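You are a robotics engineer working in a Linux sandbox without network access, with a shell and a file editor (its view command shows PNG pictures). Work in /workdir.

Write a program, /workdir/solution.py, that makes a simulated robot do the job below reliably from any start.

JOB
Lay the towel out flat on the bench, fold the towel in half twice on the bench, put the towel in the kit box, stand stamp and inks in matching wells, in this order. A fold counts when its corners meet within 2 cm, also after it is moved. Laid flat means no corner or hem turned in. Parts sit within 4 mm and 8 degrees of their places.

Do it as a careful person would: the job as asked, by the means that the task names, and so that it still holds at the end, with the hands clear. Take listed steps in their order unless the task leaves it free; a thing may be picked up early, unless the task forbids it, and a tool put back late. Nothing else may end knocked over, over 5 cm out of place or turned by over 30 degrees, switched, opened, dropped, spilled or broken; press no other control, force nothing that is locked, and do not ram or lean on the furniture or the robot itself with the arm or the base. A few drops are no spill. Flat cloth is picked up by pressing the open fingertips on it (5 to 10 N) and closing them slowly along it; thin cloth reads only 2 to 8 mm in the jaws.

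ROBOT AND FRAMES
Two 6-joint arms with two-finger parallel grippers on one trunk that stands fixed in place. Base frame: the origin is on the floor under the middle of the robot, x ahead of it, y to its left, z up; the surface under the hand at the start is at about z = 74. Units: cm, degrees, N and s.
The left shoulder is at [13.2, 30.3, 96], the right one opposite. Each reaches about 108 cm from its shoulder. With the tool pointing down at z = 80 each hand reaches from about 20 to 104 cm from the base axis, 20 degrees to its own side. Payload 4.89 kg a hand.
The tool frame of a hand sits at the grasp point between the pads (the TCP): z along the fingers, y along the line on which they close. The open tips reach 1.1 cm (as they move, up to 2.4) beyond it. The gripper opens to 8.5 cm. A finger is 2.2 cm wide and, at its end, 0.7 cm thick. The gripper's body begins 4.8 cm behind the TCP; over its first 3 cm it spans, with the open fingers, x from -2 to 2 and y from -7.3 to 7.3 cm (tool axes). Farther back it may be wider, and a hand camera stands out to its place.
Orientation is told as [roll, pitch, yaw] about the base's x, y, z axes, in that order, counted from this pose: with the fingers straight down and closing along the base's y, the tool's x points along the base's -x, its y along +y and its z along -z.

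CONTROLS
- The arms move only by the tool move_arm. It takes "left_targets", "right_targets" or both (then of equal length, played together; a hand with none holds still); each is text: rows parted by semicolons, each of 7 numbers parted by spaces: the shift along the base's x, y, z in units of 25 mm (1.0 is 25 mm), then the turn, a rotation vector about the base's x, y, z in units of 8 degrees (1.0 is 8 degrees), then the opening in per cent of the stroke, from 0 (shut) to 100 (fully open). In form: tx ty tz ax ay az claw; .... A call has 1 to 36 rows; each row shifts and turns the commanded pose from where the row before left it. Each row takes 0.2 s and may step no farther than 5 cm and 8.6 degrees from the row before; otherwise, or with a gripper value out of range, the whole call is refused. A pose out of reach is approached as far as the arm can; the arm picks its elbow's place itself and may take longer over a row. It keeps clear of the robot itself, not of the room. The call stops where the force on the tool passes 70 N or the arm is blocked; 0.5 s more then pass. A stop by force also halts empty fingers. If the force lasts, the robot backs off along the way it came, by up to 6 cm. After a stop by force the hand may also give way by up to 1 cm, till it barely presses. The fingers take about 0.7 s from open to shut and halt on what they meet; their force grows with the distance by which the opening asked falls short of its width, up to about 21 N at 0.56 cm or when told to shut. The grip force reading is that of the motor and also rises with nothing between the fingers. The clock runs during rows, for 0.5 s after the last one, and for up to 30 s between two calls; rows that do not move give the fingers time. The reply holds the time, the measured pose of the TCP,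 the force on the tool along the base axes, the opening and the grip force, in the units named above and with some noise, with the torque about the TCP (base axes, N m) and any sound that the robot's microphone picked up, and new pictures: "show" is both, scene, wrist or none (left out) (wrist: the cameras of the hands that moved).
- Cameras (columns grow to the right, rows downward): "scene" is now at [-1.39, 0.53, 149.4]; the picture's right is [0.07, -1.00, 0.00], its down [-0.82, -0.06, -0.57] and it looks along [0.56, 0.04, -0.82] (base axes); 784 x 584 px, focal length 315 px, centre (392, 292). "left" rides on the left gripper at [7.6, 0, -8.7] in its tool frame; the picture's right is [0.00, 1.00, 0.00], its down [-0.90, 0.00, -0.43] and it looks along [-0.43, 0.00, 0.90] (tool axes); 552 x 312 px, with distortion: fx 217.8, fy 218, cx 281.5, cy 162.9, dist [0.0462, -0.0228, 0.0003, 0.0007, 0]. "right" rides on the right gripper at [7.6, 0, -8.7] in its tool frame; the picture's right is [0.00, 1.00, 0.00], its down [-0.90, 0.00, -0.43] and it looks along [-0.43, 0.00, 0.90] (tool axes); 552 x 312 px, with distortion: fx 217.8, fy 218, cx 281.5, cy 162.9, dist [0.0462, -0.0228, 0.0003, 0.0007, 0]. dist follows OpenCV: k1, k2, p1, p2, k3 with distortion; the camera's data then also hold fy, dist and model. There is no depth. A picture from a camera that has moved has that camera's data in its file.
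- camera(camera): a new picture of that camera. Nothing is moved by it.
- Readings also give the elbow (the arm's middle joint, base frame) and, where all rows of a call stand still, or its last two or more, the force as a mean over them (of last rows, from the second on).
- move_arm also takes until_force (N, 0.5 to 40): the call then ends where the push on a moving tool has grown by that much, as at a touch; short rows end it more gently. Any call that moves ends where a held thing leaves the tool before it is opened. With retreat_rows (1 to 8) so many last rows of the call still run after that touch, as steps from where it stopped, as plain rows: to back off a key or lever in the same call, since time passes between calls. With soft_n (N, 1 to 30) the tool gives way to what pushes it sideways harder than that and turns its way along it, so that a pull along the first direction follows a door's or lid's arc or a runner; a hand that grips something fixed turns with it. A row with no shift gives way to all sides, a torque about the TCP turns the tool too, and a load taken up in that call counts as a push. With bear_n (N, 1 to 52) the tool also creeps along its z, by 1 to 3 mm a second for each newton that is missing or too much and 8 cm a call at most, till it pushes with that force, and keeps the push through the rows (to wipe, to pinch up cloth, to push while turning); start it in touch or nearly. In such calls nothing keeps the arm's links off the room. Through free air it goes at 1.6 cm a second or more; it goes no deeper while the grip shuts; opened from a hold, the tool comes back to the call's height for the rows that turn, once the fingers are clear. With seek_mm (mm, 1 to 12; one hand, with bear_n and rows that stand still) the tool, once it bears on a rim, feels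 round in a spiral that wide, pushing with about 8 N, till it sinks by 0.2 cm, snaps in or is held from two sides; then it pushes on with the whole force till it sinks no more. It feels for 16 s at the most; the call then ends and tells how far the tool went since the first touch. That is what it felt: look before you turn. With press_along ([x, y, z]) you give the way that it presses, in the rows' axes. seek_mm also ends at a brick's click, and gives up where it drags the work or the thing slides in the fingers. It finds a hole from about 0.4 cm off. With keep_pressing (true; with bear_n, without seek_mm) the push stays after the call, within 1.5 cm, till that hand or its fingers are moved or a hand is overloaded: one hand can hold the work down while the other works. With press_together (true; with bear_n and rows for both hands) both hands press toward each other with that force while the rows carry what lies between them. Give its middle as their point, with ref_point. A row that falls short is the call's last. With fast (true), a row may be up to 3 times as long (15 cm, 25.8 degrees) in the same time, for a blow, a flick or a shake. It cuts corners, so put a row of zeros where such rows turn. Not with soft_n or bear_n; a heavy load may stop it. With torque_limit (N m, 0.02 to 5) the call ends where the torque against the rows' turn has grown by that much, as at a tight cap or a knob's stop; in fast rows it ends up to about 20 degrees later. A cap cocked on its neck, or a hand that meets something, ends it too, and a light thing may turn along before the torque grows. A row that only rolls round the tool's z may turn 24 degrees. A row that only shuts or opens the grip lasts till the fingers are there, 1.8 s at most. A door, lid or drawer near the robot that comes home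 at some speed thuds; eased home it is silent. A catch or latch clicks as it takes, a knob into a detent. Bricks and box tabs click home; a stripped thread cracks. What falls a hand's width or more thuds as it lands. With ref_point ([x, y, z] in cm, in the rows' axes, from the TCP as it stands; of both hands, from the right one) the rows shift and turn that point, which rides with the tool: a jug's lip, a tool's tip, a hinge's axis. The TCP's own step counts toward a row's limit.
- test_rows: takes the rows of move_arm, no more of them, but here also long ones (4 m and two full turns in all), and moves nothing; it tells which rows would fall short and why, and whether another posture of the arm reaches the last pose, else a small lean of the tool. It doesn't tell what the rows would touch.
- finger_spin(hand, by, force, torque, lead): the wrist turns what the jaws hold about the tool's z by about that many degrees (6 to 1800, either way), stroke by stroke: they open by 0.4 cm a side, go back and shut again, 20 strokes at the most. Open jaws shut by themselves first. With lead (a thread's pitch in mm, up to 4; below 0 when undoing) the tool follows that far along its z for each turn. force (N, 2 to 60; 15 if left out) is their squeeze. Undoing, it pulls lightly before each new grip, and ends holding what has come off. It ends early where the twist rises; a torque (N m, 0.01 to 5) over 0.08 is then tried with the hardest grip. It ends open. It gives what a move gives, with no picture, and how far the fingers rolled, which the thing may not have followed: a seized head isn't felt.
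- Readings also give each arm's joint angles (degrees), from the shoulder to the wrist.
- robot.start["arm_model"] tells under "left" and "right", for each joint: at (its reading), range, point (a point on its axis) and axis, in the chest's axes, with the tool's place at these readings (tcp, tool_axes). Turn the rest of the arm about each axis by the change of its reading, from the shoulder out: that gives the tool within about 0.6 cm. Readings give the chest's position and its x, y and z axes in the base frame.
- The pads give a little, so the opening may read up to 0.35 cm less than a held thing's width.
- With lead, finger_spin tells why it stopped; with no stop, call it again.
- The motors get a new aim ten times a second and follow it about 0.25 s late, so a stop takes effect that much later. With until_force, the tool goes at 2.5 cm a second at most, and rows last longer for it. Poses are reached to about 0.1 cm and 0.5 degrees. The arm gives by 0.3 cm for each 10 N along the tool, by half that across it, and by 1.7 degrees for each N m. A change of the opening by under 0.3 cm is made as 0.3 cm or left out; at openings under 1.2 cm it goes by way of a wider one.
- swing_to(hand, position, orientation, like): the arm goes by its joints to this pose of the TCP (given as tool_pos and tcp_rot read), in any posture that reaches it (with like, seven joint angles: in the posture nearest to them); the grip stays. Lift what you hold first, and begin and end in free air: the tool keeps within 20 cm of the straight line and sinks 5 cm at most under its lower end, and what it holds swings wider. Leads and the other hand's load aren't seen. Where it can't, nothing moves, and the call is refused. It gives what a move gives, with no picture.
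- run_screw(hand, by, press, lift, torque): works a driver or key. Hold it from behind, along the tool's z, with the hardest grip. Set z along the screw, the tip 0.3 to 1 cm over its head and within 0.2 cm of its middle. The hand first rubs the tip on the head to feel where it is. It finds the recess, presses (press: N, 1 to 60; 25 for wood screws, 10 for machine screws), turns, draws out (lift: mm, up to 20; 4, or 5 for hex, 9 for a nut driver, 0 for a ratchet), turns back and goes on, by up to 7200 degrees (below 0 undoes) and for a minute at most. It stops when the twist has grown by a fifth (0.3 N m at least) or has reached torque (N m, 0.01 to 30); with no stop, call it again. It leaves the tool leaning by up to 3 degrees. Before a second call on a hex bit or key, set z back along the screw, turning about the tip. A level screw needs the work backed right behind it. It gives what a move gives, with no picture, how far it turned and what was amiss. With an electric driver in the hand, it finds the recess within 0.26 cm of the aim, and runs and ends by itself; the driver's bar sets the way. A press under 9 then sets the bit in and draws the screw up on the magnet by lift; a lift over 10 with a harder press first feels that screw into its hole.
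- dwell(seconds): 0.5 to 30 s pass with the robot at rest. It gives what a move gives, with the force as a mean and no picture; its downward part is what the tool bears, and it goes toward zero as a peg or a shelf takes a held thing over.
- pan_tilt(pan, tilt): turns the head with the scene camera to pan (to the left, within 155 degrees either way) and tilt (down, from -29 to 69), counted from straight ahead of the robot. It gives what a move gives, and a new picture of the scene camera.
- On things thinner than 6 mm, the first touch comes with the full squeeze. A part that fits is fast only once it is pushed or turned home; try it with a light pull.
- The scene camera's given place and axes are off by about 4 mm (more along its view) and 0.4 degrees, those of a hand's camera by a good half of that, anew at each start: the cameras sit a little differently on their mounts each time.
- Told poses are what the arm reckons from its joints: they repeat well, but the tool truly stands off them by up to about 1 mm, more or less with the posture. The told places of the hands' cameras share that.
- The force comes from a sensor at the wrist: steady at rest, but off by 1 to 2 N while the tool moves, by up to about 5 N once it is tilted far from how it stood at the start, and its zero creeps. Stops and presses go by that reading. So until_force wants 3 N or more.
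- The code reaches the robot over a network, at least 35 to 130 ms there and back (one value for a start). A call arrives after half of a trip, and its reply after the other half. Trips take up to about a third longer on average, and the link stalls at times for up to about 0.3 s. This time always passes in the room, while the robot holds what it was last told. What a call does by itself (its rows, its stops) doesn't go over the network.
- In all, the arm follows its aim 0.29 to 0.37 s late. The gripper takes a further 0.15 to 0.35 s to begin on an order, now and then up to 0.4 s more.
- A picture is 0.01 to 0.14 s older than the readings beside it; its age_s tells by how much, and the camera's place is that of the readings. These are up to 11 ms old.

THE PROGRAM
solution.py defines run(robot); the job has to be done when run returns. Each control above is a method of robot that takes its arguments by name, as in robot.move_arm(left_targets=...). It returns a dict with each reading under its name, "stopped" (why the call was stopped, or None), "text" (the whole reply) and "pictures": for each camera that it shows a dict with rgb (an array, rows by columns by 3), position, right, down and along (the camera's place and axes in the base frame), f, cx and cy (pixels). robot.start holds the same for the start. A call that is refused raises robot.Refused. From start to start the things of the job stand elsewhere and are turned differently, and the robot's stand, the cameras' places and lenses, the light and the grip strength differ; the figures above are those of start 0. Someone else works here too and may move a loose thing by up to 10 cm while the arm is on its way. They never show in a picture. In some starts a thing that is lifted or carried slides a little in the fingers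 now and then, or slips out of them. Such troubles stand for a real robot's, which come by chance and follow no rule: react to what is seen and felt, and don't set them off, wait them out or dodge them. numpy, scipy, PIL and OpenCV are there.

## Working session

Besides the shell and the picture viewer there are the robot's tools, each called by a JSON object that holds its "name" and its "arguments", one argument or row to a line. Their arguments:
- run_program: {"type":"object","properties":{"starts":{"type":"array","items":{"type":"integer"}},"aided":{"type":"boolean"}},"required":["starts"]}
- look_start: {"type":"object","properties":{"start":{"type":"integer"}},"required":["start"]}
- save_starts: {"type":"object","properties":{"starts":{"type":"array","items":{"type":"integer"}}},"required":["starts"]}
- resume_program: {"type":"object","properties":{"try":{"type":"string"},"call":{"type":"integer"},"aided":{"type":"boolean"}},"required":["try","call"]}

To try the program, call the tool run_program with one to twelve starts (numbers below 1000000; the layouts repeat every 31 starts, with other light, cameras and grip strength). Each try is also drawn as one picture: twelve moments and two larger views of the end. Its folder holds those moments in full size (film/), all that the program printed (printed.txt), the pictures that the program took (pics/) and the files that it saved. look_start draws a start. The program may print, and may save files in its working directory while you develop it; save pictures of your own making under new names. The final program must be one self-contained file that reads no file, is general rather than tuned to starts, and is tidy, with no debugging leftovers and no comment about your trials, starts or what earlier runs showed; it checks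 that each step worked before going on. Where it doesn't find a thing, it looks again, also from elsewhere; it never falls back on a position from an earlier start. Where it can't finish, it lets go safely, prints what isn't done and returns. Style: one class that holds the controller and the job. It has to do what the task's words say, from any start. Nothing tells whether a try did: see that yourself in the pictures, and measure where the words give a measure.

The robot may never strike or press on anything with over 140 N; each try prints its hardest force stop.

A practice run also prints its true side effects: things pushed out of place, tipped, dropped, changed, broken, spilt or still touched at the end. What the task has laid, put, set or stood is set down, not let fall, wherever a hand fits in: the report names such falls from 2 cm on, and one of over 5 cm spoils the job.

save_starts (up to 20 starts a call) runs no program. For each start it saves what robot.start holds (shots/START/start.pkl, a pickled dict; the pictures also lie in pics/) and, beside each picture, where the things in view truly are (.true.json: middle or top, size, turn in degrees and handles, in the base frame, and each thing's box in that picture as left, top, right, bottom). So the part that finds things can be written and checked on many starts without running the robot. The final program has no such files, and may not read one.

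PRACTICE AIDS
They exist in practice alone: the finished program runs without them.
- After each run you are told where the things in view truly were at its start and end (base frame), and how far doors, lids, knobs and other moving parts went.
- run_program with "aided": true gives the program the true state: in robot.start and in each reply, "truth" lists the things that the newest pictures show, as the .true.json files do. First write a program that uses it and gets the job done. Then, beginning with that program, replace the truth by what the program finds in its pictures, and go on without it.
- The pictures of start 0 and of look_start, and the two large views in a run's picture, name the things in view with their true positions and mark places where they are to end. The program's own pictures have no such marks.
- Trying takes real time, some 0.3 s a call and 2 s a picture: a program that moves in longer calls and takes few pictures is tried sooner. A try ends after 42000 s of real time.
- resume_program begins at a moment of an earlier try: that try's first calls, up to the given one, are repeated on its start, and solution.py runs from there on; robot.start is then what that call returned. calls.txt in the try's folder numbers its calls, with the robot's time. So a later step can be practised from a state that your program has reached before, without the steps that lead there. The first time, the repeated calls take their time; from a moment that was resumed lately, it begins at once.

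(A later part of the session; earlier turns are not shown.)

```bash
cd /workdir; cat src/55_smooth.py src/40_towel_see.py
```

```text
    # ------------------------------------------------------------------ smoothing

    def smooth_out(self, shape, tolerance):
        """Scoop out turned edges while that helps.  Gives the outline, and whether it is flat."""
        if not self.well_placed(shape) and self.slide(shape):
            shape = self.find_towel()
        self.lay_out(filter(self.was_laid, self.corners_of(shape)[self.held_side(shape)].values()), 1)
        before = np.inf
        while True:
            shape = self.scan(shape)
            if not self.lies_open(shape):
                return shape, False
            flaws = [flaw for flaw in self.flaws_of(shape) if flaw.size > 0.9]
            total = sum(flaw.size for flaw in flaws)
            if not flaws or total > 0.8 * before:
                return shape, all(flaw.size < tolerance for flaw in flaws)
            self.scoop(flaws, 1)
            before = total

    def held_side(self, shape):
        """The side of the open towel whose corners were held last."""
        return NEAR if any(map(self.was_laid, self.corners_of(shape)[NEAR].values())) else FAR

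    def well_placed(self, shape):
        """Whether an open towel lies clear on the bench, with room for the hands at its corners."""
        room = min(self.clearance(shape.outline).min(), self.on_bench(shape.outline).min() - 1)
        return self.gap(shape.centre, self.site.centre) < 1.5 or (
            room > 1.0 and all(self.plan_pair(pair, -side) for side, pair in self.corners_of(shape).items()))

    def flaws_of(self, shape):
        """Where an open towel's corners and sides should end, which way, and how much they lack."""
        box = self.box_round(shape)
        lacks = np.maximum(np.tile([TOWEL_SHORT, TOWEL_LONG], 2) - box.sides - 0.6, 0)
        for i, (corner, size) in enumerate(zip(box.corners, box.missing)):
            along = self.unit(box.corners[i - 3] - corner)
            out = -self.leftward(along)
            crease = shape.outline[np.linalg.norm(shape.outline - corner, axis=1) < 1.1 * size + 0.1]
            yield SimpleNamespace(point=corner, size=size,
                                  out=self.unit(corner - crease.mean(axis=0) + 0.3 * (out - along)))
            way, notch = ((shape.outline - corner) @ np.column_stack([along, -out])).T
            lack = np.interp(way, [0, box.sides[i]], [lacks[i - 1], lacks[i - 3]])
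            ends = np.linspace(5, box.sides[i] - 5, 3 + i % 2)
            for first, last in zip(ends, ends[1:]):
                own = (way > first) & (way < last) & (notch < 12)
                worst = np.argmax(np.where(own, notch - 0.05 * abs(way - (first + last) / 2), -np.inf))
                yield SimpleNamespace(point=corner + way[worst] * along + lack[worst] * out, out=out,
                                      size=0.85 * (notch[worst] + lack[worst]))

    def pressings(self, hand, points):
        """The ways for the shut fingertips to go from point to point on the bench without turning."""
        now, heading = self.pose(hand)[3], self.heading(points[1] - points[0])
        lean = 1.05 * max((self.leaned(hand, self.at(point, BENCH_Z + 2, 0.0))[4:6] for point in points),
                          key=np.linalg.norm)
        for turn in (-90, 90, 0, 180):
            pose = self.unwound(hand, self.at(points[0], BENCH_Z, heading + turn, lean))
            pose[2] += abs(self.turn_of(pose).as_matrix()[2, :2]) @ FINGERTIP_HALVES
            last = self.shifted(pose, points[1] - points[0])
            if all(self.comfortable(hand, end, 0.4) and self.headroom(end, 0.0) > 0.6
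                   for end in (pose, last)):
                yield SimpleNamespace(pose=pose, last=last,
                                      cost=(turn % 180 == 0) + abs(pose[3] - now) / 300)

    def hover(self, stands, height):
        self.travel({hand: self.raised(stand.pose, height) for hand, stand in stands.items()},
                    over=BENCH_Z + 8, opening=0.0)

    def lay_out(self, edges, layers):
        """Lay down edges that stand up where they were just held."""
        self.scoop([SimpleNamespace(point=edge.point, out=edge.out, size=2.4) for edge in edges], layers, 2)

    def scoop(self, flaws, layers, passes=None):
        """Share flaws out between the hands, and work on two at a time where there is room."""
        queues = {hand: [] for hand in HANDS}
        for flaw in flaws:
            line = flaw.point - np.outer([2 * flaw.size + 3.0, 1.0], flaw.out)
            leftish = (flaw.point - self.site.centre) @ self.site.left > 0
            for hand in HANDS if leftish else HANDS[::-1]:
                stands = list(self.pressings(hand, line)) if self.elbow_room(line).min() > 1.2 else []
                for stand in stands:
                    stand.body = np.vstack([self.body(hand, end, 0.0) for end in (stand.pose, stand.last)])
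                if stands:
                    queues[hand].append((flaw, stands))
                    break
        while any(queues.values()):
            options = {hand: queue[0][1] for hand, queue in queues.items() if queue}
            stands = self.cheapest(options, 0.0) or self.cheapest(dict([options.popitem()]), 0.0)
            self.scoop_at(stands, {hand: queues[hand].pop(0)[0] for hand in stands}, layers, passes)

    def scoop_at(self, stands, flaws, layers, passes):
        """Feel the cloth's height, then go for each flap's free edge from ever nearer its crease."""
        self.hover(stands, 1.2)
        self.play({hand: [self.pose(hand)] for hand in stands}, [4], bear_n=4, press_along=[0, 0, -1])
        ends = {hand: self.shifted(stand.last, z=self.pose(hand)[2]) for hand, stand in stands.items()}
        largest = max(flaw.size for flaw in flaws.values())
        wide = passes or (largest > KINK + 0.3) * 2 * min(round(0.7 + 0.7 * largest), 4)
        for most, count in ((np.inf, wide), (KINK, 4)):
            for shares in np.linspace(1, 0, count).reshape(-1, 2):
                self.play({hand: np.vstack([self.scoop_path(ends[hand], flaw.out, min(flaw.size + 0.2, most),
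                                                            share, layers) for share in shares])
                           for hand, flaw in flaws.items()}, 2 * SCOOP_ROWS)

    def scoop_path(self, end, out, flap, share, layers):
        """One pass: down behind a flap's edge, a little way on, up with it, over, and down on it.

        The finger never drags under load, which would stretch the cloth or shift the towel.
        """
        low, edge = LAYER * layers + 0.15, flap - 0.4 + 1.2 * share * flap
        backs = [edge + 0.9] * 3 + [edge, edge - 0.45 * flap, 0.6 * flap - 0.5] + [0.5 * flap - 0.8] * 3
        heights = [flap + 1.2, low, low, low, low + 0.55 * flap - 0.15, low + 0.3 * flap, 0, 0, flap + 1.2]
        return [self.shifted(end, -max(back, 0) * out, end[2] + height)
                for back, height in zip(np.minimum.accumulate(backs), heights)]

    def slide(self, shape):
        """Press on both ends of the open towel and slide it onto the site.  False if it can't."""
        corners = self.box_round(shape).corners
        middle, left = corners.mean(axis=0), self.unit([1, 1, -1, -1] @ corners)
        leading = np.sign((self.site.centre - middle) @ self.site.ahead)
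        for lead, half in product((9 * leading, 0, -9 * leading), (18, 13)):
            places = {hand: [middle - lead * self.leftward(left) + SIDE[hand] * half * left,
                             self.on_site(lead, SIDE[hand] * half)] for hand in HANDS}
            stands = self.cheapest({hand: list(self.pressings(hand, places[hand])) for hand in HANDS}, 0.0)
            if stands:
                self.hover(stands, 0.9)
                self.play({hand: self.pose(hand) + np.outer([0, 1, 1], stand.last - stand.pose)
                           for hand, stand in stands.items()}, [4, 13, 1], bear_n=4, press_along=[0, 0, -1])
                self.lift(HANDS, 7)
                self.laid = [self.on_site(*np.array([-self.leftward(left), left]) @ (place - middle))
                             for place in self.laid]
                self.towel_near = self.site.centre
                return True
        return False
    # ------------------------------------------------------------------ seeing the towel

    def cloth_layers(self, picture):
        """The picture repainted in three layers: what is not wood, what surely is, and the stripes."""
        rgb = cv2.GaussianBlur(picture.rgb, (0, 0), 0.9)
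        warmth = self.warmth(rgb)
        calm = cv2.GaussianBlur(warmth, (0, 0), 1.0)
        wood = ndimage.binary_erosion(calm > WOOD_WARMTH - 0.11)
        seeds = np.int32(wood + 2 * ndimage.binary_erosion(calm < WOOD_WARMTH - 0.28))
        relief = np.dstack([100 + 350 * warmth, 120 * np.log(rgb[..., 2] + 30) - 430, 0 * warmth])
        labels = cv2.watershed(np.uint8(np.clip(relief, 0, 255)), seeds)[1:-1, 1:-1]
        cloth = np.pad((labels == 2) + 0.5 * (labels < 0), 1, mode="edge")
        layers = np.float32(np.dstack([cloth, wood, np.log(picture.rgb[..., 0] + 10)]))
        return SimpleNamespace(**{**vars(picture), "rgb": layers})

    def silhouette(self, pictures, near, half, cell):
        """The towel's outline from above, and where it runs out of sight; None if it isn't seen."""
        grid = self.grid_around(near, half, cell, BENCH_Z + 0.25)
        inside = self.on_bench(grid.points)
        cloth, weights, weave = 0.0, 0.0, 0.0
        for picture in pictures:
            layers, valid = self.sample(self.cloth_layers(picture), grid.points)
            top = np.uint8(inside > 3.5)
            wood = cv2.findNonZero(np.uint8(valid & (layers[..., 1] > 0.5) & (inside > -4)))
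            if wood is not None:
                cv2.fillConvexPoly(top, cv2.convexHull(wood), 1)
            ray = grid.points - picture.position
            weight = valid * ray[..., 2] ** 4 / (ray ** 2).sum(axis=2) ** 4
            cloth += weight * layers[..., 0] * top
            weights += weight
            weave += weight * self.weave_of(layers, cell)
        mask = ndimage.binary_fill_holes(self.largest(self.tidied(cloth > 0.5 * weights, 1, 1)))
        area = mask.sum() * cell ** 2
        if area < 0.7 * half:
            return None
        contour = max(cv2.findContours(np.uint8(mask), cv2.RETR_EXTERNAL, cv2.CHAIN_APPROX_NONE)[0],
                      key=len)[:, 0, ::-1]
        outline = self.evened(grid.origin + cell * contour)
        unseen = np.pad(weights[1:-1, 1:-1] == 0, 1, constant_values=True)
        unseen = np.float32(ndimage.binary_dilation(unseen, iterations=4))
        return SimpleNamespace(outline=outline, cut=self.read(grid, unseen, outline) > 0, area=area,
                               centre=grid.points[mask][:, :2].mean(axis=0), grid=grid,
                               pictures=pictures,
                               weave=ndimage.gaussian_filter(weave, 1.5 / cell))

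    def weave_of(self, layers, cell):
        """Which way the stripes run, as complex numbers whose phase is four times their angle."""
        slope = np.dstack(np.gradient(cv2.GaussianBlur(layers[..., 2], (0, 0), 0.2 / cell))) @ [1, 1j]
        within = cv2.erode(np.uint8(layers[..., 0] > 0.5), self.disc(round(0.9 / cell)))
        return within * abs(slope) * np.exp(4j * np.angle(slope))

    def runs_with_weave(self, shape, start, end):
        """Near 1 if the stripes beside a line follow it all the way, as by an uncovered hem."""
        line, aside = np.linspace(start, end, 24)[3:-3], self.leftward(self.unit(end - start))
        weave = self.read(shape.grid, shape.weave, [line + 2.5 * aside, line - 2.5 * aside])
        agreement = weave * np.exp(-4j * np.radians(self.heading(end - start)))
        return float((agreement.real / (abs(weave) + 0.03 * abs(weave).max() + 1e-30)).mean(axis=1).max())

    @staticmethod
    def evened(contour):
        """A closed contour, smoothed, running anticlockwise in even steps."""
        if cv2.contourArea(np.float32(contour), oriented=True) < 0:
            contour = contour[::-1]
        contour = ndimage.gaussian_filter1d(contour, 1.0, axis=0, mode="wrap")
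        contour = np.vstack([contour, contour[0]])
        way = np.concatenate([[0], np.cumsum(np.linalg.norm(np.diff(contour, axis=0), axis=1))])
        steps = np.arange(0, way[-1], OUTLINE_STEP)
        return np.column_stack([np.interp(steps, way, column) for column in contour.T])

    def tips_of(self, shape):
        """The points of an outline, each with its outward way and how like a corner it is."""
        def arms(length):
            count = round(length / OUTLINE_STEP)
            return (self.unit(np.roll(shape.outline, sign * count, axis=0) - shape.outline)
                    for sign in (1, -1))

        def angles(length):
            back, on = arms(length)
            return np.degrees(np.arctan2(*back.T[::-1]) - np.arctan2(*on.T[::-1])) % 360

        angle = (angles(1.4) + angles(3.0)) / 2
        out = self.unit(np.subtract(*arms(3.0)) @ [[0, 1], [-1, 0]])
        span = round(5 / OUTLINE_STEP)
        peaks = ((angle == ndimage.minimum_filter1d(angle, span, mode="wrap")) & (angle < 160)
                 & ~ndimage.maximum_filter1d(shape.cut, span, mode="wrap"))
        return [SimpleNamespace(point=shape.outline[i], out=out[i], angle=angle[i], hem=None,
                                blunt=np.clip((0.6 * angle[i] + 0.4 * wide - 100) / 25, 0, 3))
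                for i, wide in zip(np.flatnonzero(peaks), angles(8.0)[peaks])]

    def look_at(self, target, distance, yaws=(-90, 0, 90)):
        """A picture of a place on the bench, by the left hand unless that is far from it."""
        spans = {hand: self.gap(target, self.arms[hand].base) for hand in HANDS}
        hand = "left" if 30 < spans["left"] < max(85, spans["right"] + 8) else "right"
        self.travel({hand: self.viewpoint(hand, target, distance, yaws)}, opening=STROKE)
        return self.picture(hand)

    def find_towel(self, distance=52):
        """The whole outline of the towel, from as many pictures as that takes."""
        near = self.towel_near
        for _ in range(2):
            pictures, target = [], near + [0.0, (distance - 36) / 2]
            for _ in range(4):
                pictures.append(self.look_at(target, distance))
                shape = self.silhouette(pictures, near, 55, 0.15)
                if shape is None or shape.cut.sum() < 4:
                    break
                hidden = shape.outline[shape.cut]
                worst = max(hidden, key=lambda p: min(self.gap(p, one.position) for one in pictures))
                target = 0.7 * worst + 0.3 * shape.centre
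            if shape is not None:
                self.towel_near = shape.centre
                return shape
            near = self.map_room().towel
        raise RuntimeError("the towel was not found")

    def overhead(self, hand, point, height):
        """The pose whose camera stands straight above a point, or as nearly as the arm allows."""
        outward = self.unit(point - self.arms[hand].base[:2])
        for strain in range(50):
            pose = self.at(point, 0.0, self.site.angle - 90 * SIDE[hand], 3 * min(strain, 12) * outward)
            pose[:3] = np.append(point - max(strain - 12, 0) * outward, BENCH_Z + height)
            pose[:3] -= self.turn_of(pose).apply(CAMERA_MOUNT)
            if self.posture(hand, pose).spare > 1.2:
                break
        return pose

    def scan(self, shape):
        """An outline seen anew from above its corners, where raised cloth can't hide a gap."""
        pictures, hands_at = [], self.pose("left")[:2] + self.pose("right")[:2]
        for pair in sorted(self.corners_of(shape).values(),
                           key=lambda pair: self.gap(pair["left"].point + pair["right"].point, hands_at)):
            self.travel({hand: self.overhead(hand, corner.point + corner.aside, 25)
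                         for hand, corner in pair.items()}, opening=STROKE)
            pictures += map(self.picture, HANDS)
        seen = self.silhouette(pictures, shape.centre, 40, 0.1)
        if seen and not seen.cut.any():
            return seen
        shape = self.find_towel()
        return self.silhouette(pictures + shape.pictures, shape.centre, 40, 0.1) or shape

    def box_round(self, shape):
        """The rectangle along an outline's sides, anticlockwise from far left, and its flaws."""
        outline = shape.outline
        rough = self.evened_corners(cv2.boxPoints(cv2.minAreaRect(np.float32(outline))))
        sides = []
        for start, end in zip(rough, np.roll(rough, -1, axis=0)):
            along = self.unit(end - start)
            way, depth = ((outline - start) @ np.column_stack([along, self.leftward(along)])).T
            own = outline[(way > 3) & (way < self.gap(start, end) - 3) & (depth < depth.max() / 2)]
            if len(own) < 10:
                return None
            sides.append(cv2.fitLine(np.float32(own), cv2.DIST_HUBER, 0.2, 0.01, 0.01).reshape(2, 2))
        corners = np.array([self.crossing(sides[i - 1], sides[i]) for i in range(4)])
        far_left = (corners - shape.centre) @ (self.site.ahead + 0.6 * self.site.left)
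        corners = np.roll(corners, -far_left.argmax(), axis=0)
        strays = [cv2.pointPolygonTest(np.float32(corners), tuple(point), True) for point in outline]
        return SimpleNamespace(
            corners=corners, sides=np.linalg.norm(np.roll(corners, -1, axis=0) - corners, axis=1),
            missing=np.array([np.linalg.norm(outline - corner, axis=1).min() for corner in corners]),
            stray=np.abs(strays).max())

    @staticmethod
    def evened_corners(corners):
        return corners if cv2.contourArea(corners, oriented=True) > 0 else corners[::-1]

    @staticmethod
    def crossing(first, second):
        """Where two lines, each a direction and a point, meet."""
        way = np.linalg.lstsq(np.column_stack([first[0], -second[0]]), second[1] - first[1],
                              rcond=None)[0]
        return np.array(first[1] + way[0] * first[0], float)

    def corners_of(self, shape):
        """The corners of the rectangle round an outline, as tips by side and by hand."""
        box, corners = self.box_round(shape), {NEAR: {}, FAR: {}}
        if box is None:
            raise RuntimeError("the towel has lost its shape")
        for rank, (side, hand) in enumerate(((FAR, "left"), (NEAR, "left"),
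                                             (NEAR, "right"), (FAR, "right"))):
            before, point, after = box.corners[(rank + np.arange(-1, 2)) % 4]
            aside, ahead = self.unit(point - np.roll([before, after], rank, axis=0))
            corners[side][hand] = SimpleNamespace(point=point, aside=aside, ahead=ahead,
                                                  out=self.unit(aside + ahead), hem=None,
                                                  size=box.missing[rank])
        return corners

    def misfit(self, shape, deep, wide):
        """How far an outline is from a rectangle of this size on the site: in sides, in corners."""
        box = self.box_round(shape)
        if box is None:
            return np.inf, np.inf
        return abs(box.sides - [deep, wide, deep, wide]).max(), max(box.stray, box.missing.max())
```

```bash
cd /workdir; cat src/20_see.py; cat dev/rz.py; cat dev/f1.py; cat dev/gs.py; ls runs | tail -30
```

```text
    # ------------------------------------------------------------------ cameras

    def picture(self, camera):
        return self.prepared(camera, self.call("camera", camera=camera)["pictures"][camera])

    def prepared(self, camera, raw):
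        """A picture with its corrected camera, and a mask of the pixels that aren't robot."""
        axes = np.array([raw["right"], raw["down"], raw["along"]], float)
        picture = SimpleNamespace(
            rgb=self.balanced(raw["rgb"], self.wood_seen[camera]), axes=axes,
            position=np.asarray(raw["position"]) + self.mount_error[camera] @ axes,
            focal=np.array([raw["f"], raw.get("fy", raw["f"])]),
            centre=np.array([raw["cx"], raw["cy"]]) - 0.5, dist=raw.get("dist", np.zeros(5)))
        picture.clear = np.ones(picture.rgb.shape[:2], np.uint8)
        ball = self.unit([point for point in np.ndindex(3, 3, 3) if point != (1, 1, 1)]
                         - np.ones(3))
        for hand in HANDS:
            if hand == camera:
                solids = self.own_fingers(hand)
            else:
                solids = [sphere[:3] + 1.25 * sphere[3] * ball
                          for sphere in self.body(hand, self.pose(hand), self.width(hand))]
            for solid in solids:
                pixels = self.project(picture, solid)
                pixels = pixels[np.isfinite(pixels).all(axis=1)].astype(np.int32)
                if len(pixels) > 2:
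                    cv2.fillConvexPoly(picture.clear, cv2.convexHull(pixels), 0)
        return picture

    def balanced(self, rgb, earlier):
        """The picture with its colour cast taken out, so that wood always looks alike.

        `earlier` collects how the wood looked to this camera, to tell it from the walls.
        """
        rgb = np.array(rgb, np.float32)
        red, green, blue = np.moveaxis(rgb, -1, 0)
        unclipped = green * np.minimum((green + 4) / (blue + 4), 1.2)
        red += np.clip((red - 240) / 12, 0, 1) * np.maximum(unclipped - red, 0)
        some = rgb[::3, ::3].reshape(-1, 3)
        warmth = self.warmth(some)
        least = max(self.warmth(np.median(earlier, axis=0)) - 0.13, 0.16) if earlier else 0.16
        wood = some[(warmth > least) & (warmth < 0.62) & (some[:, 1] > 70)]
        if len(wood) > 600:
            earlier.append(160 * np.median(wood / wood[:, 1:2], axis=0))
        return rgb * np.float32(160 * WOOD / earlier[-1]) if earlier else rgb

    def own_fingers(self, hand):
        """Corner points of convex solids that cover a hand's fingers, for its own camera."""
        pose, half = self.pose(hand), self.width(hand) / 2
        short = self.shortening(2 * half)
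        pad = [(half - 0.25, short - 0.25), (half + 1.2, short - 0.25),
               (half - 0.25, short + 4), (half + 2.0, short + 4)]
        link = [(half - 0.8, short + 3.5), (half + 4.2, short + 3.2), (half + 4.2, 9), (-0.1, 9)]
        return [pose[:3] + self.turn_of(pose).apply([(x, sign * y, z) for y, z in outline
                                                     for x in (-depth, depth)])
                for sign in (-1, 1) for outline, depth in ((pad, 1.3), (link, 2.1))]

    @staticmethod
    def project(picture, points):
        """Pixels of base-frame points; NaN for those far outside the view."""
        local = (np.asarray(points, float) - picture.position) @ picture.axes.T
        depth = np.where(local[..., 2] > 0.5, local[..., 2], np.nan)
        x, y = local[..., 0] / depth, local[..., 1] / depth
        k1, k2, p1, p2, k3 = picture.dist
        r = np.minimum(x * x + y * y, 2.6)
        gain = 1 + r * (k1 + r * (k2 + r * k3))
        bent = np.stack([x * gain + 2 * p1 * x * y + p2 * (r + 2 * x * x),
                         y * gain + 2 * p2 * x * y + p1 * (r + 2 * y * y)], axis=-1)
        return picture.centre + picture.focal * np.clip(bent, -30, 30)

    def sample(self, picture, points):
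        """The colours that a picture shows at a 2-D array of points, and which it really sees."""
        pixels = np.nan_to_num(self.project(picture, points), nan=-9.0).astype(np.float32)
        rgb = cv2.remap(picture.rgb, pixels, None, cv2.INTER_LINEAR, borderMode=cv2.BORDER_REPLICATE)
        return rgb, cv2.remap(picture.clear, pixels, None, cv2.INTER_NEAREST) > 0

    @staticmethod
    def grid(bounds, cell, z):
        """A level raster of points: rows run along x and columns along y."""
        x, y = np.mgrid[bounds[0]:bounds[1]:cell, bounds[2]:bounds[3]:cell]
        return SimpleNamespace(origin=np.array([bounds[0], bounds[2]]), cell=cell,
                               points=np.dstack([x, y, np.full_like(x, z)]))

    def grid_around(self, point, half, cell, z):
        return self.grid((point[0] - half, point[0] + half, point[1] - half, point[1] + half),
                         cell, z)

    @staticmethod
    def read(grid, layer, points):
        """Values of a raster at base-frame points."""
        index = (np.asarray(points)[..., :2] - grid.origin) / grid.cell
        values = ndimage.map_coordinates(layer, index.reshape(-1, 2).T, order=1, mode="nearest")
        return values.reshape(index.shape[:-1])

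    @staticmethod
    def warmth(rgb):
        """Red over blue, in logs: high on wood, near zero on the towel, below it on stripes."""
        return np.log((rgb[..., 0] + 4.0) / (rgb[..., 2] + 4.0))

    @staticmethod
    def ink_strength(rgb, ink):
        """How strongly each pixel shows an ink's colour; above zero counts as that colour."""
        red, green, blue = np.moveaxis(np.log(rgb + 12.0), -1, 0)
        return {"red": np.minimum(red - green - 0.36, 1.5 * (red - green) - (red - blue) - 0.05),
                "yellow": np.minimum(2 * green - blue - red - 0.18, red - green + 0.12),
                "green": np.minimum(green - red - 0.09, 3 * (green - blue) - 0.15),
                "blue": np.minimum(blue - red - 0.25, 3 * (blue - green) - 0.3)}[ink]

    @staticmethod
    def disc(radius):
        return cv2.getStructuringElement(cv2.MORPH_ELLIPSE, (2 * radius + 1, 2 * radius + 1))

    def tidied(self, mask, opened, closed=0):
        mask = cv2.morphologyEx(mask.astype(np.uint8), cv2.MORPH_CLOSE, self.disc(closed))
        return cv2.morphologyEx(mask, cv2.MORPH_OPEN, self.disc(opened)) > 0

    @staticmethod
    def largest(mask, weight=None):
        labels, count = ndimage.label(mask)
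        if not count:
            return np.zeros(mask.shape, bool)
        sizes = ndimage.sum(mask if weight is None else weight, labels, range(1, count + 1))
        return labels == 1 + np.argmax(sizes)

    def fingertip_pixels(self, picture):
        """Middle column, spacing and top row of the wide-open fingertips; None if unclear."""
        found = []
        for sign in (-1, 1):
            column, row = (picture.centre + [76 * sign, 38]).astype(int)
            patch = picture.rgb[row - 25:row + 40, column - 30:column + 30]
            shade = cv2.GaussianBlur(1.6 * patch[..., 0] - patch[..., 2], (0, 0), 0.7)
            shade = cv2.resize(shade, None, fx=4, fy=4, interpolation=cv2.INTER_CUBIC)
            dark = self.largest(self.tidied(shade < np.percentile(shade, [10, 70]).mean(), 4))
            x, y, wide, _ = cv2.boundingRect(dark.astype(np.uint8))
            found.append((column - 30.5 + (x + wide * (sign < 0)) / 4, row - 25.5 + y / 4, y))
        (u0, v0, top0), (u1, v1, top1) = found
        if abs(v0 - v1) > 1.6 or abs(u1 - u0 - 151) > 12 or min(top0, top1) < 8:
            return None
        return (u0 + u1) / 2, u1 - u0, (v0 + v1) / 2

    def calibrate(self, hand, pictures):
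        """Find how a hand's camera sits on its mount from where it sees its own fingertips."""
        seen = [tips for tips in map(self.fingertip_pixels, pictures) if tips]
        if not seen:
            return
        column, spacing, row = np.median(seen, axis=0)
        focal, centre = pictures[0].focal, pictures[0].centre
        depth = STROKE * focal[0] / spacing
        self.mount_error[hand] = np.array([(centre[0] - column) / focal[0] * depth,
                                           1.76 - (row - centre[1]) / focal[1] * (depth - 0.6),
                                           12.25 - depth])

    def viewpoint(self, hand, target, distance, yaws):
        """The most upright pose whose camera has the target in view, clear of the fingers."""
        outward = self.unit(target[:2] - self.arms[hand].base[:2])
        for lean in range(0, 75, 3):
            for yaw in yaws:
                pose = self.at(target, 0.0, yaw, lean * outward)
                sight, mount = self.turn_of(pose).apply([[0.15, 0, -0.99], CAMERA_MOUNT])
                pose[:3] = np.append(target[:2], BENCH_Z) - distance * sight - mount
                pose[2] = max(pose[2], BENCH_Z + 9)
                if self.comfortable(hand, pose):
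                    return pose
        return pose

# rectified hand pictures taken just before GAP lines: rz.py TAG HALF run...   (centred on nearest true corners)
import sys,re; sys.path.insert(0,'dev')
from off import *
T=[]; half=float(sys.argv[2])
for run in sys.argv[3:]:
    R={r[0]:r for r in recs('/workdir/runs/'+run)}
    for l in open(f'/workdir/runs/{run}/log.txt'):
        if not re.match('>> GAP ('+sys.argv[1]+')',l): continue
        N=int(l.split()[3])
        for n in (N-1,N):
            if R[n][1]!='camera': continue
            j,p=replay(run,n); h=j.file.split('_')[-1][:-4]; P=j.pose(h); c=P[:2]-.5*half*j.site.ahead-.5*half*SIDE[h]*j.site.left
            g=j.grid_around(c,half,half/140,74.5); rgb,v=j.sample(p,g.points); im=np.clip((rgb-rgb[v].mean())*1.5+140,0,255).astype(np.uint8)[::-1,::-1,::-1].copy()
            px=lambda q:tuple(int(round(x)) for x in (len(im)-1-(np.asarray(q)[:2]-g.origin)/g.cell)[::-1])
            for k in j.truth['towel']['own_corners']: cv2.circle(im,px(k),3,(255,0,255))
            cv2.drawMarker(im,px(P),(0,255,0),0,9); cv2.putText(im,f'{run[9:]}/{n}{h[0]} {l.split()[2]}',(3,12),0,.45,(0,0,255)); T.append(im[:280,:280])
sheet(T,6)
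# fold 1: top and bottom corner through the calls, from the fingertips at the hold (ahead, outward, z): f1.py RUNPREFIX
import sys,glob,re; sys.path.insert(0,'dev'); from t5 import *
for run in sorted(glob.glob('runs/'+sys.argv[1]+'*'),key=lambda r:int(r.split('start')[1])):
    R={r[0]:r for r in recs(run)}; L=open(run+'/log.txt').read().split('\n'); K=lambda n:np.array(R[n][3]['towel']['own_corners'])
    ang=np.radians(float([l for l in L if '@site' in l][0].split()[-1])); A=np.array([[np.cos(ang),np.sin(ang),0],[-np.sin(ang),np.cos(ang),0],[0,0,1]])
    for i,l in enumerate(L):
        if not l.startswith('>> GAP f1.hold'): continue
        n=int(l.split()[3]); mv=[m for m in L[:i] if 'lengthwise/carry' in m]
        if not mv or int(mv[-1].split()[0])<n-5: continue
        ns=[int(mv[-2].split()[0]),n]+[int(m.split()[3]) for m in L[i+1:i+30] if re.match('>> GAP f1.(rel|br)',m)]
        for h,s in(('l',1),('r',-1)):
            p=np.array(re.search(' '+h+r'\[([^\]]*)\]',mv[-1]).group(1).split(','),float)[:3]; p[2]=74.1
            w,c,v=[x for m in L[:i] if m.startswith('>> pinch') for x in re.findall(' '+h+r' w ([\d.]+) c(\d) \[([^\]]*)\]',m)][-1]; c=int(c)
            f=lambda k,ns:' '.join('%4.1f,%4.1f,%3.1f'%tuple(A@(K(n)[k]-p)*[1,s,1]) for n in ns)
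            print('%3s'%run[14:],n,h,'%4s'%w,'z%4.1f'%float(v.split()[2]),'T',f(c,ns[1:]),' B',f(3-c,ns),' gap %.1f'%np.linalg.norm((K(ns[-1])[c]-K(ns[-1])[3-c])[:2]))
# compact summary of towel runs: gs.py RUNPREFIX
import sys,glob,re; sys.path.insert(0,'dev'); from t5 import *
for run in sorted(glob.glob('runs/'+sys.argv[1]+'*'),key=lambda r:int(r.split('start')[1])):
    R={r[0]:r for r in recs(run)}; o=[]
    for l in open(run+'/log.txt'):
        w=l.split()
        if l.startswith('>> GAP') and not w[2].endswith('pin'):
            K=np.array(R[int(w[3])][3]['towel']['own_corners']); D=np.linalg.norm(K[:,None]-K,axis=2)
            o.append(f'{w[2]}@{w[3]} '+(f'{D.max():.1f}' if D.max()<25 else f'{D[0,3]:.1f}/{D[1,2]:.1f}'))
        elif l.startswith('>> w'): o.append('w'+','.join(re.findall(r"', ([\d.]+),",l)))
        elif re.match('>> (FLAT|BOXED|ERR|PART|DONE)',l): o.append(('\n  ' if 'FLAT' in l else '')+' '.join(w[1:])[:60])
        elif re.match(r'\w*Error',l): o.append(l.strip()[:80])
    print(run[5:],' '.join(o))
039_start26
039_start29
039_start3
039_start4
039_start7
039_start9
040_start0
040_start1
040_start12
040_start16
040_start17
040_start22
040_start26
040_start29
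040_start3
040_start4
040_start7
040_start9
041_start0
041_start1
041_start12
041_start16
041_start17
041_start22
041_start26
041_start29
041_start3
041_start4
041_start7
041_start9
```

```bash
cd /workdir; python3 dev/f1.py 040; echo; python3 dev/f1.py 039; echo; python3 dev/f1.py 038; cat dev/off.py; cat dev/t5.py; ls runs/040_start0 | head -40; ls runs/040_start0/pics | wc -l
```

```text
  0 125 l 0.29 z-0.0 T  0.0,-0.1,1.2  3.5, 0.0,1.3  4.0, 0.1,1.2  B  1.2, 2.0,0.0  1.4, 1.8,0.0  1.3, 1.9,0.0  1.3, 1.9,0.0  gap 3.2
  0 125 r 0.29 z 0.0 T  0.1,-0.0,1.2  1.5, 1.8,1.4  2.1, 2.2,1.3  B  1.8, 2.1,0.0  1.8, 2.2,0.0  1.8, 2.2,0.0  1.8, 2.2,0.0  gap 0.3
  1 102 l 0.15 z 0.1 T  0.0, 0.0,1.1  1.9,-0.1,0.0  1.9,-0.1,0.0  B  1.2, 0.2,0.3  0.3,-0.3,0.3  0.3,-0.2,0.3  0.3,-0.2,0.3  gap 1.6
  1 102 r 0.19 z 0.1 T -0.1, 0.3,1.1  0.7, 0.2,0.3  0.3,-0.0,0.2  B  2.2,-0.0,0.2  3.6, 0.7,0.2  3.6, 0.7,0.2  3.7, 0.6,0.2  gap 3.5
  3 127 l 0.25 z 0.6 T  0.3, 0.3,1.8  1.5, 0.5,1.4  2.1, 1.1,1.1  B  2.1, 2.5,0.0  2.1, 2.4,0.0  2.1, 2.4,0.0  2.2, 2.3,0.0  gap 1.2
  3 127 r 0.17 z 1.2 T  1.1,-0.1,2.2  2.1, 1.6,0.9  2.2, 1.7,0.7  B  1.8, 2.1,0.0  1.8, 2.1,0.0  1.8, 2.2,0.0  1.8, 2.3,0.0  gap 0.7
  7 110 l 0.16 z 0.2 T  0.1, 0.0,1.2  1.7, 1.5,0.2  4.6, 0.6,0.0  B  1.8, 2.0,0.0  1.9, 1.9,0.0  1.8, 1.9,0.0  1.8, 1.9,0.0  gap 3.1
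  7 110 r 0.23 z 1.0 T  0.4, 0.3,2.0  1.9, 0.9,1.1  2.8, 1.3,0.9  B  2.2, 2.3,0.5  2.0, 2.3,0.4  2.0, 2.3,0.4  2.2, 2.5,0.4  gap 1.3
 12 118 l 0.16 z 0.2 T -0.1, 0.3,1.2  3.1,-0.4,0.0  4.1,-0.7,0.0  B  1.6, 0.7,0.0  1.2, 0.1,0.0  1.2, 0.1,0.0  1.2, 0.0,0.0  gap 3.0
 12 118 r 0.24 z 1.3 T  0.5, 0.4,2.4  2.0, 1.0,1.1  2.2, 1.8,0.0  B  2.3, 0.7,0.0  3.0, 1.5,0.0  3.0, 1.5,0.0  3.0, 1.6,0.0  gap 0.8
 16 140 l 0.16 z-0.0 T -0.1, 0.0,1.0 -3.9, 2.4,1.3 -3.9, 2.4,1.3  B  2.0, 2.1,0.3  2.3, 1.6,0.3  2.3, 1.6,0.3  2.3, 1.6,0.3  gap 6.3
 16 140 r 0.29 z 1.3 T -0.1, 0.8,2.0 -2.3, 1.9,1.5 -2.3, 1.9,1.5  B  2.6, 1.9,0.0  2.1, 1.3,1.4  3.2, 2.1,0.8  3.3, 2.1,0.6  gap 5.6
 22 140 l  0.2 z 2.4 T  0.0, 1.4,3.2 -3.7, 2.0,1.1 -3.6, 1.8,1.1  B  1.0, 2.5,0.5  0.8, 2.8,0.3  0.9, 2.7,0.4  1.0, 2.5,0.4  gap 4.7
 22 140 r  0.2 z 0.1 T -0.2, 0.1,1.3  0.7, 0.5,3.8 -1.9, 2.5,0.2  B  2.1, 1.8,0.0  2.1, 1.8,0.0  2.1, 1.8,0.0  2.1, 1.8,0.0  gap 4.1
 26 141 l 0.14 z 1.7 T  0.8, 0.4,2.7  1.8, 1.5,0.0  1.8, 1.5,0.0  B  0.8, 1.7,0.0  0.8, 1.7,0.0  0.8, 1.7,0.0  0.8, 1.7,0.0  gap 1.0
 26 141 r 0.22 z 0.3 T  0.1, 0.3,1.4  2.1, 1.2,0.1  2.1, 1.2,0.1  B  2.0, 1.6,0.0  1.8, 2.0,0.0  1.9, 1.9,0.0  1.9, 1.9,0.0  gap 0.7


  0 306 l  0.2 z 1.5 T -0.5, 1.3,2.8 -4.2, 1.8,0.0 -4.9, 2.5,0.0  B -1.4, 2.3,0.6 -1.1, 2.2,0.8 -1.2, 2.4,0.0 -1.6, 2.5,0.1  gap 3.3
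  0 306 r 0.16 z 0.6 T -0.3, 0.3,1.8 -2.8, 1.7,0.6 -5.6, 1.8,0.0  B -1.1, 2.0,0.9 -1.4, 1.8,0.8 -1.4, 1.8,0.9 -2.2, 2.5,0.2  gap 3.5
  1 155 l 0.23 z 0.7 T -0.7, 0.4,1.2 -1.5, 0.5,1.5 -2.3, 1.7,0.8  B -2.1, 2.2,0.2 -3.3, 2.0,0.0 -3.3, 2.0,0.0 -3.4, 2.1,0.0  gap 1.2
  1 155 r 0.19 z 0.6 T -0.4, 1.3,1.7 -1.7, 1.0,1.1 -1.9, 1.2,1.0  B -1.5, 1.4,1.0 -1.5, 1.4,0.9 -2.4, 1.2,0.4 -2.5, 1.3,0.4  gap 0.6
  4 126 l 0.16 z-1.0 T -0.6, 1.3,0.3 -1.0, 1.1,1.8 -2.0, 1.0,3.0  B -1.2, 1.3,1.1 -1.9, 0.7,1.1 -1.9, 0.9,1.0 -2.1, 1.0,0.9  gap 0.1
  4 126 r  0.2 z-0.3 T  0.5, 0.4,1.1  2.8, 0.7,0.8  2.9, 0.8,0.4  B -1.5, 1.6,1.1 -2.9, 1.9,0.3 -2.8, 1.6,1.0 -2.8, 1.7,0.9  gap 5.8
  9 107 l 0.21 z-0.1 T  0.1, 0.5,1.2 -2.7,-0.5,1.3 -3.5, 0.0,1.4  B -2.6, 1.7,0.5 -2.5, 1.6,0.5 -2.6, 1.2,0.1 -2.8, 1.3,0.1  gap 1.5
  9 107 r 0.16 z 0.9 T -0.2, 0.7,2.0 -4.6, 3.1,0.0 -4.8, 3.3,0.0  B -0.7, 1.5,1.0 -0.5, 1.6,0.9 -1.7, 2.7,0.3 -1.8, 2.8,0.1  gap 3.0
 17 219 l 0.16 z-0.4 T  0.8, 0.8,1.2 -1.8, 0.4,2.1 -2.4, 1.6,1.7  B -1.0, 2.1,0.0 -1.5, 1.2,0.0 -1.5, 2.0,0.0 -1.6, 2.4,0.0  gap 1.1
 17 219 r 0.21 z 0.3 T  0.1, 0.7,1.8 -1.0, 1.6,1.1 -2.2, 3.0,0.9  B -1.3, 2.9,0.0 -2.0, 2.8,0.0 -2.0, 2.9,0.0 -2.0, 3.0,0.0  gap 0.2
 22 113 l  0.2 z 0.8 T  0.4, 1.6,2.5 -0.7, 2.7,0.0 -1.0, 3.0,0.0  B -1.7, 2.0,0.0 -2.5, 2.0,0.0 -2.5, 2.1,0.0 -2.7, 2.1,0.0  gap 1.9
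 22 113 r  0.2 z 0.3 T  0.5, 1.0,2.0 -0.5, 1.7,0.5 -0.8, 1.8,0.5  B -0.8, 1.7,0.6 -0.6, 1.6,0.3 -0.7, 1.6,0.2 -0.8, 1.7,0.0  gap 0.1
 22 276 l  0.2 z 0.6 T  0.3, 0.4,2.1 -1.3, 1.6,0.2 -2.1, 2.5,0.0  B -1.3, 2.0,0.0 -1.9, 1.7,0.0 -2.0, 1.8,0.0 -2.3, 2.0,0.0  gap 0.5
 22 276 r 0.17 z 0.9 T -0.6, 0.4,1.9 -2.9, 1.7,1.4 -3.0, 2.0,1.0  B -0.8, 2.4,0.3 -2.8, 2.0,0.2 -2.8, 2.1,0.0 -2.8, 2.3,0.0  gap 0.4
 29 195 l 0.25 z 0.0 T -0.6, 0.5,0.4  3.3, 1.2,0.4  3.9, 0.4,0.4  B -0.9, 2.4,0.0 -2.0, 2.9,0.3 -2.0, 2.9,0.2 -2.3, 2.0,0.1  gap 6.4
 29 195 r 0.21 z 0.7 T -0.3, 1.4,1.9  1.1,-0.1,2.3 -0.4, 1.1,2.1  B -1.2, 0.7,0.7 -1.2, 0.8,0.0 -1.2, 0.6,0.0 -2.6, 1.4,0.0  gap 2.2
import sys,pickle,numpy as np
sys.path.insert(0,'/workdir/dev')
from core import *
np.set_printoptions(precision=1,suppress=True,linewidth=200)
LAY={0:(67,15.5),1:(82,-29.5),2:(67,10.5),3:(82,-19.5),4:(87,-14.5),5:(97,-34.5),6:(87,-24.5),7:(77,-24.5),8:(67,-24.5),9:(92,-29.5),11:(62,-9.5),12:(62,10.5),15:(97,-24.5),16:(72,20.5),17:(102,-19.5),18:(72,15.5),22:(77,10.5),25:(82,-39.5),26:(72,-19.5),29:(87,-54.5)}
def job(s):
    st=pickle.load(open('/workdir/shots/%d/start.pkl'%s,'rb'))
    j=KitJob(SimpleNamespace(start=st)); b=np.array(LAY[s])+[.3,0]
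    g=j.grid(ROOM,.5,74); P=g.points[...,:2]
    j.bench=SimpleNamespace(grid=g,back=np.array([1.,0]),depth=b[0]+41.5,inside=np.min([41.5,79]-abs(P-b),axis=2),clutter=np.linalg.norm(P-b-[-5.3,-58],axis=2)<14)
    c=b+[-23.5,5]; j.box=SimpleNamespace(along=np.array([1.,0]),across=np.array([0,1.]),centre=c,bay=c+[0,3.3])
    j.parts={n:b+[-21+d,-18] for n,d in zip(INKS+('stamp',),(-12,-6,6,12,0))}
    j.mark_obstacles(); j.site=j.choose_site(); return j
import glob,json
from t5 import recs
_R={}
def replay(run,n,j=None):
    """the job as it was at camera call n of a run, and that picture"""
    R=_R.setdefault(run,None) or recs('/workdir/runs/'+run); _R[run]=R
    cams=[r for r in R if r[1] in('camera','pan_tilt')]; fs=sorted(glob.glob(f'/workdir/runs/{run}/pics/*.png'),key=lambda f:int(f.split('/')[-1].split('_')[0]))[-len(cams):]
    r,f=next((r,f) for r,f in zip(cams,fs) if r[0]==n)
    if j is None:
        j=KitJob(SimpleNamespace(start=r[2])); cs=sorted(glob.glob(f'/workdir/runs/{run}/ctx*.pkl'))
        vars(j).update(pickle.load(open(([c for c in cs if int(c.split('ctx')[1][:-4])<=n] or cs[:1])[-1],'rb')))
    j.state.update(r[2]); j.truth=r[3]; raw=json.load(open(f[:-3]+'json')); raw['rgb']=cv2.imread(f)[...,::-1]; j.file=f
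    return j,j.prepared(f.split('_')[-1][:-4],raw)
def sheet(T,c):
    T=list(T); T+=[T[0]*0]*(-len(T)%c); cv2.imwrite('/workdir/tmp/a.png',np.vstack([np.hstack(T[i:i+c]) for i in range(0,len(T),c)]))
import pickle,sys,numpy as np
np.set_printoptions(precision=1,suppress=True,linewidth=200)
def recs(run):
    o=[]
    with open(run+'/states.pkl','rb') as f:
        while True:
            try:o.append(pickle.load(f))
            except EOFError:return o
if __name__=='__main__':
  for run in sys.argv[1:]:
    R=recs(run); seen=[int(l.split()[2]) for l in open(run+'/log.txt') if l.startswith('>> SEEN')]
    print(run)
    for r in R:
        if r[0] in seen:
            t=r[3]['towel']; K=np.array(t['own_corners'])
            if t['lies_open']>0.88:
                s=np.cross(K[1,:2]-K[0,:2],K[3,:2]-K[0,:2])>0
                print(r[0],t['lies_open'],'up' if s else 'dn','near','01' if K[:2,0].mean()<K[2:,0].mean() else '23',K[:,2]-74.1,np.linalg.norm(np.roll(K,-1,0)[:,:2]-K[:,:2],axis=1),t['top_z'])
calls.txt
ctx009.pkl
ctx025.pkl
ctx055.pkl
ctx074.pkl
ctx092.pkl
ctx105.pkl
ctx136.pkl
ctx168.pkl
ctx177.pkl
film
film.png
log.txt
pics
printed.txt
solution.py
states.pkl
v011.png
v027.png
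v057.png
v076.png
v094.png
v107.png
v140.png
v173.png
v179.png
98
```

```bash
cd /workdir; cat > dev/byc.py <<'E'
# pinch and release statistics by corner index: byc.py RUNPREFIX...
import sys,glob,re; sys.path.insert(0,'dev'); from t5 import *
rows=[]
for pre in sys.argv[1:]:
  for run in sorted(glob.glob('runs/'+pre+'*')):
    R={r[0]:r for r in recs(run)}; L=open(run+'/log.txt').read().split('\n'); K=lambda n:np.array(R[n][3]['towel']['own_corners'])
    s=[l for l in L if '@site' in l]
    if not s: continue
    ang=np.radians(float(s[0].split()[-1])); A=np.array([[np.cos(ang),np.sin(ang),0],[-np.sin(ang),np.cos(ang),0],[0,0,1]])
    for i,l in enumerate(L):
        if not l.startswith('>> pinch'): continue
        n=int(l.split()[2])
        for h,w,c,v in re.findall(r' ([lr]) w ([\d.]+) c(\d) \[([^\]]*)\]',l):
            v=np.array(v.split(),float); c=int(c)
            k=max(m for m in R if m<=n-6)
            if np.linalg.norm(v)<3.5 and R[k][3]['towel']['lies_open']>0.93: rows.append((c,h=='l',float(w),*v,K(k)[c,2]-74.1))
X=np.array(rows)
for c in range(4):
  for h in (0,1):
    x=X[(X[:,0]==c)&(X[:,1]==h)&(X[:,6]<0.25)]
    print(c,'rl'[h],len(x),'w',np.histogram(x[:,2],[0,.135,.18,.225,.28,9])[0],'z',np.histogram(x[:,5],[-9,-.3,.4,.9,1.5,9])[0],'lat',np.histogram(x[:,4],[-9,-1,-.4,.4,1,9])[0])
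E
python3 dev/byc.py 034 035 036 037 038 039 040 041
```

```text
Traceback (most recent call last):
  File "/workdir/dev/byc.py", line 12, in <module>
    n=int(l.split()[2])
ValueError: invalid literal for int() with base 10: 'FAILED'
```

```bash
cd /workdir; sed -i "s/if not l.startswith('>> pinch'): continue/if not l.startswith('>> pinch') or 'FAILED' in l: continue/" dev/byc.py; python3 dev/byc.py 034 035 036 037 038 039 040; grep -B12 "GAP f1.pin" runs/040_*/log.txt | grep ">> pinch" | cut -c1-170
```

```text
0 r 7 w [1 3 1 2 0] z [1 5 0 1 0] lat [2 2 2 0 1]
0 l 12 w [1 2 4 4 1] z [3 8 1 0 0] lat [0 1 5 3 3]
1 r 9 w [0 1 3 2 3] z [6 3 0 0 0] lat [3 3 2 1 0]
1 l 7 w [0 1 3 3 0] z [2 5 0 0 0] lat [1 0 2 3 1]
2 r 7 w [0 1 5 1 0] z [1 4 1 1 0] lat [3 1 3 0 0]
2 l 16 w [4 8 2 1 1] z [6 8 1 1 0] lat [0 5 8 0 3]
3 r 10 w [0 1 4 4 1] z [3 6 0 0 1] lat [2 2 4 2 0]
3 l 4 w [0 1 0 3 0] z [1 3 0 0 0] lat [0 0 0 3 1]
runs/040_start0/log.txt->> pinch 115 l w 0.29 c2 [-0.  -0.2 -0. ] lean 2 sl 41 sw 0 r w 0.29 c3 [0.1 0.  0. ] lean 2 sl 44 sw 0
runs/040_start1/log.txt->> pinch 92 l w 0.15 c0 [-0.   0.1  0.1] lean 2 sl 46 sw 0 r w 0.19 c1 [-0.1  0.2  0.1] lean 2 sl 25 sw 0
runs/040_start12/log.txt->> pinch 108 l w 0.16 c2 [ 0.  -0.1  0.2] lean 2 sl 35 sw 0 r w 0.24 c3 [ 0.1 -0.   1.3] lean 2 sl 26 sw 0
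runs/040_start16/log.txt->> pinch 130 l w 0.16 c0 [ 0.  -0.2 -0. ] lean 2 sl 33 sw 0 r w 0.29 c1 [0.  0.2 1.3] lean 2 sl 30 sw 0
runs/040_start22/log.txt->> pinch 118 l w 0.11 c3 [ 0.1 -0.   0.6] lean 2 sl 43 sw 0 r w 0.2 c2 [0.2 0.2 0.1] lean 2 sl 37 sw 0
runs/040_start22/log.txt->> pinch 131 l w 0.2 c3 [ 0.2 -0.1  2.4] lean 2 sl 45 sw 0
runs/040_start26/log.txt->> pinch 131 l w 0.14 c1 [0.1 0.9 1.7] lean 2 sl 59 sw 0 r w 0.22 c0 [-0.1  0.1  0.3] lean 2 sl 42 sw 0
runs/040_start3/log.txt->> pinch 117 l w 0.25 c1 [ 0.1 -0.1  0.6] lean 2 sl 36 sw 0 r w 0.17 c0 [ 0.1 -0.8  1.2] lean 2 sl 43 sw 0
runs/040_start7/log.txt->> pinch 100 l w 0.16 c2 [0.1 0.3 0.2] lean 2 sl 43 sw 0 r w 0.23 c3 [0.1 0.  1. ] lean 2 sl 43 sw 0
runs/040_start9/log.txt->> pinch 182 l w 0.16 c2 [0.  0.  0.1] lean 2 sl 46 sw 0 r w 0.21 c3 [0.1 0.2 1.9] lean 2 sl 40 sw 0
```

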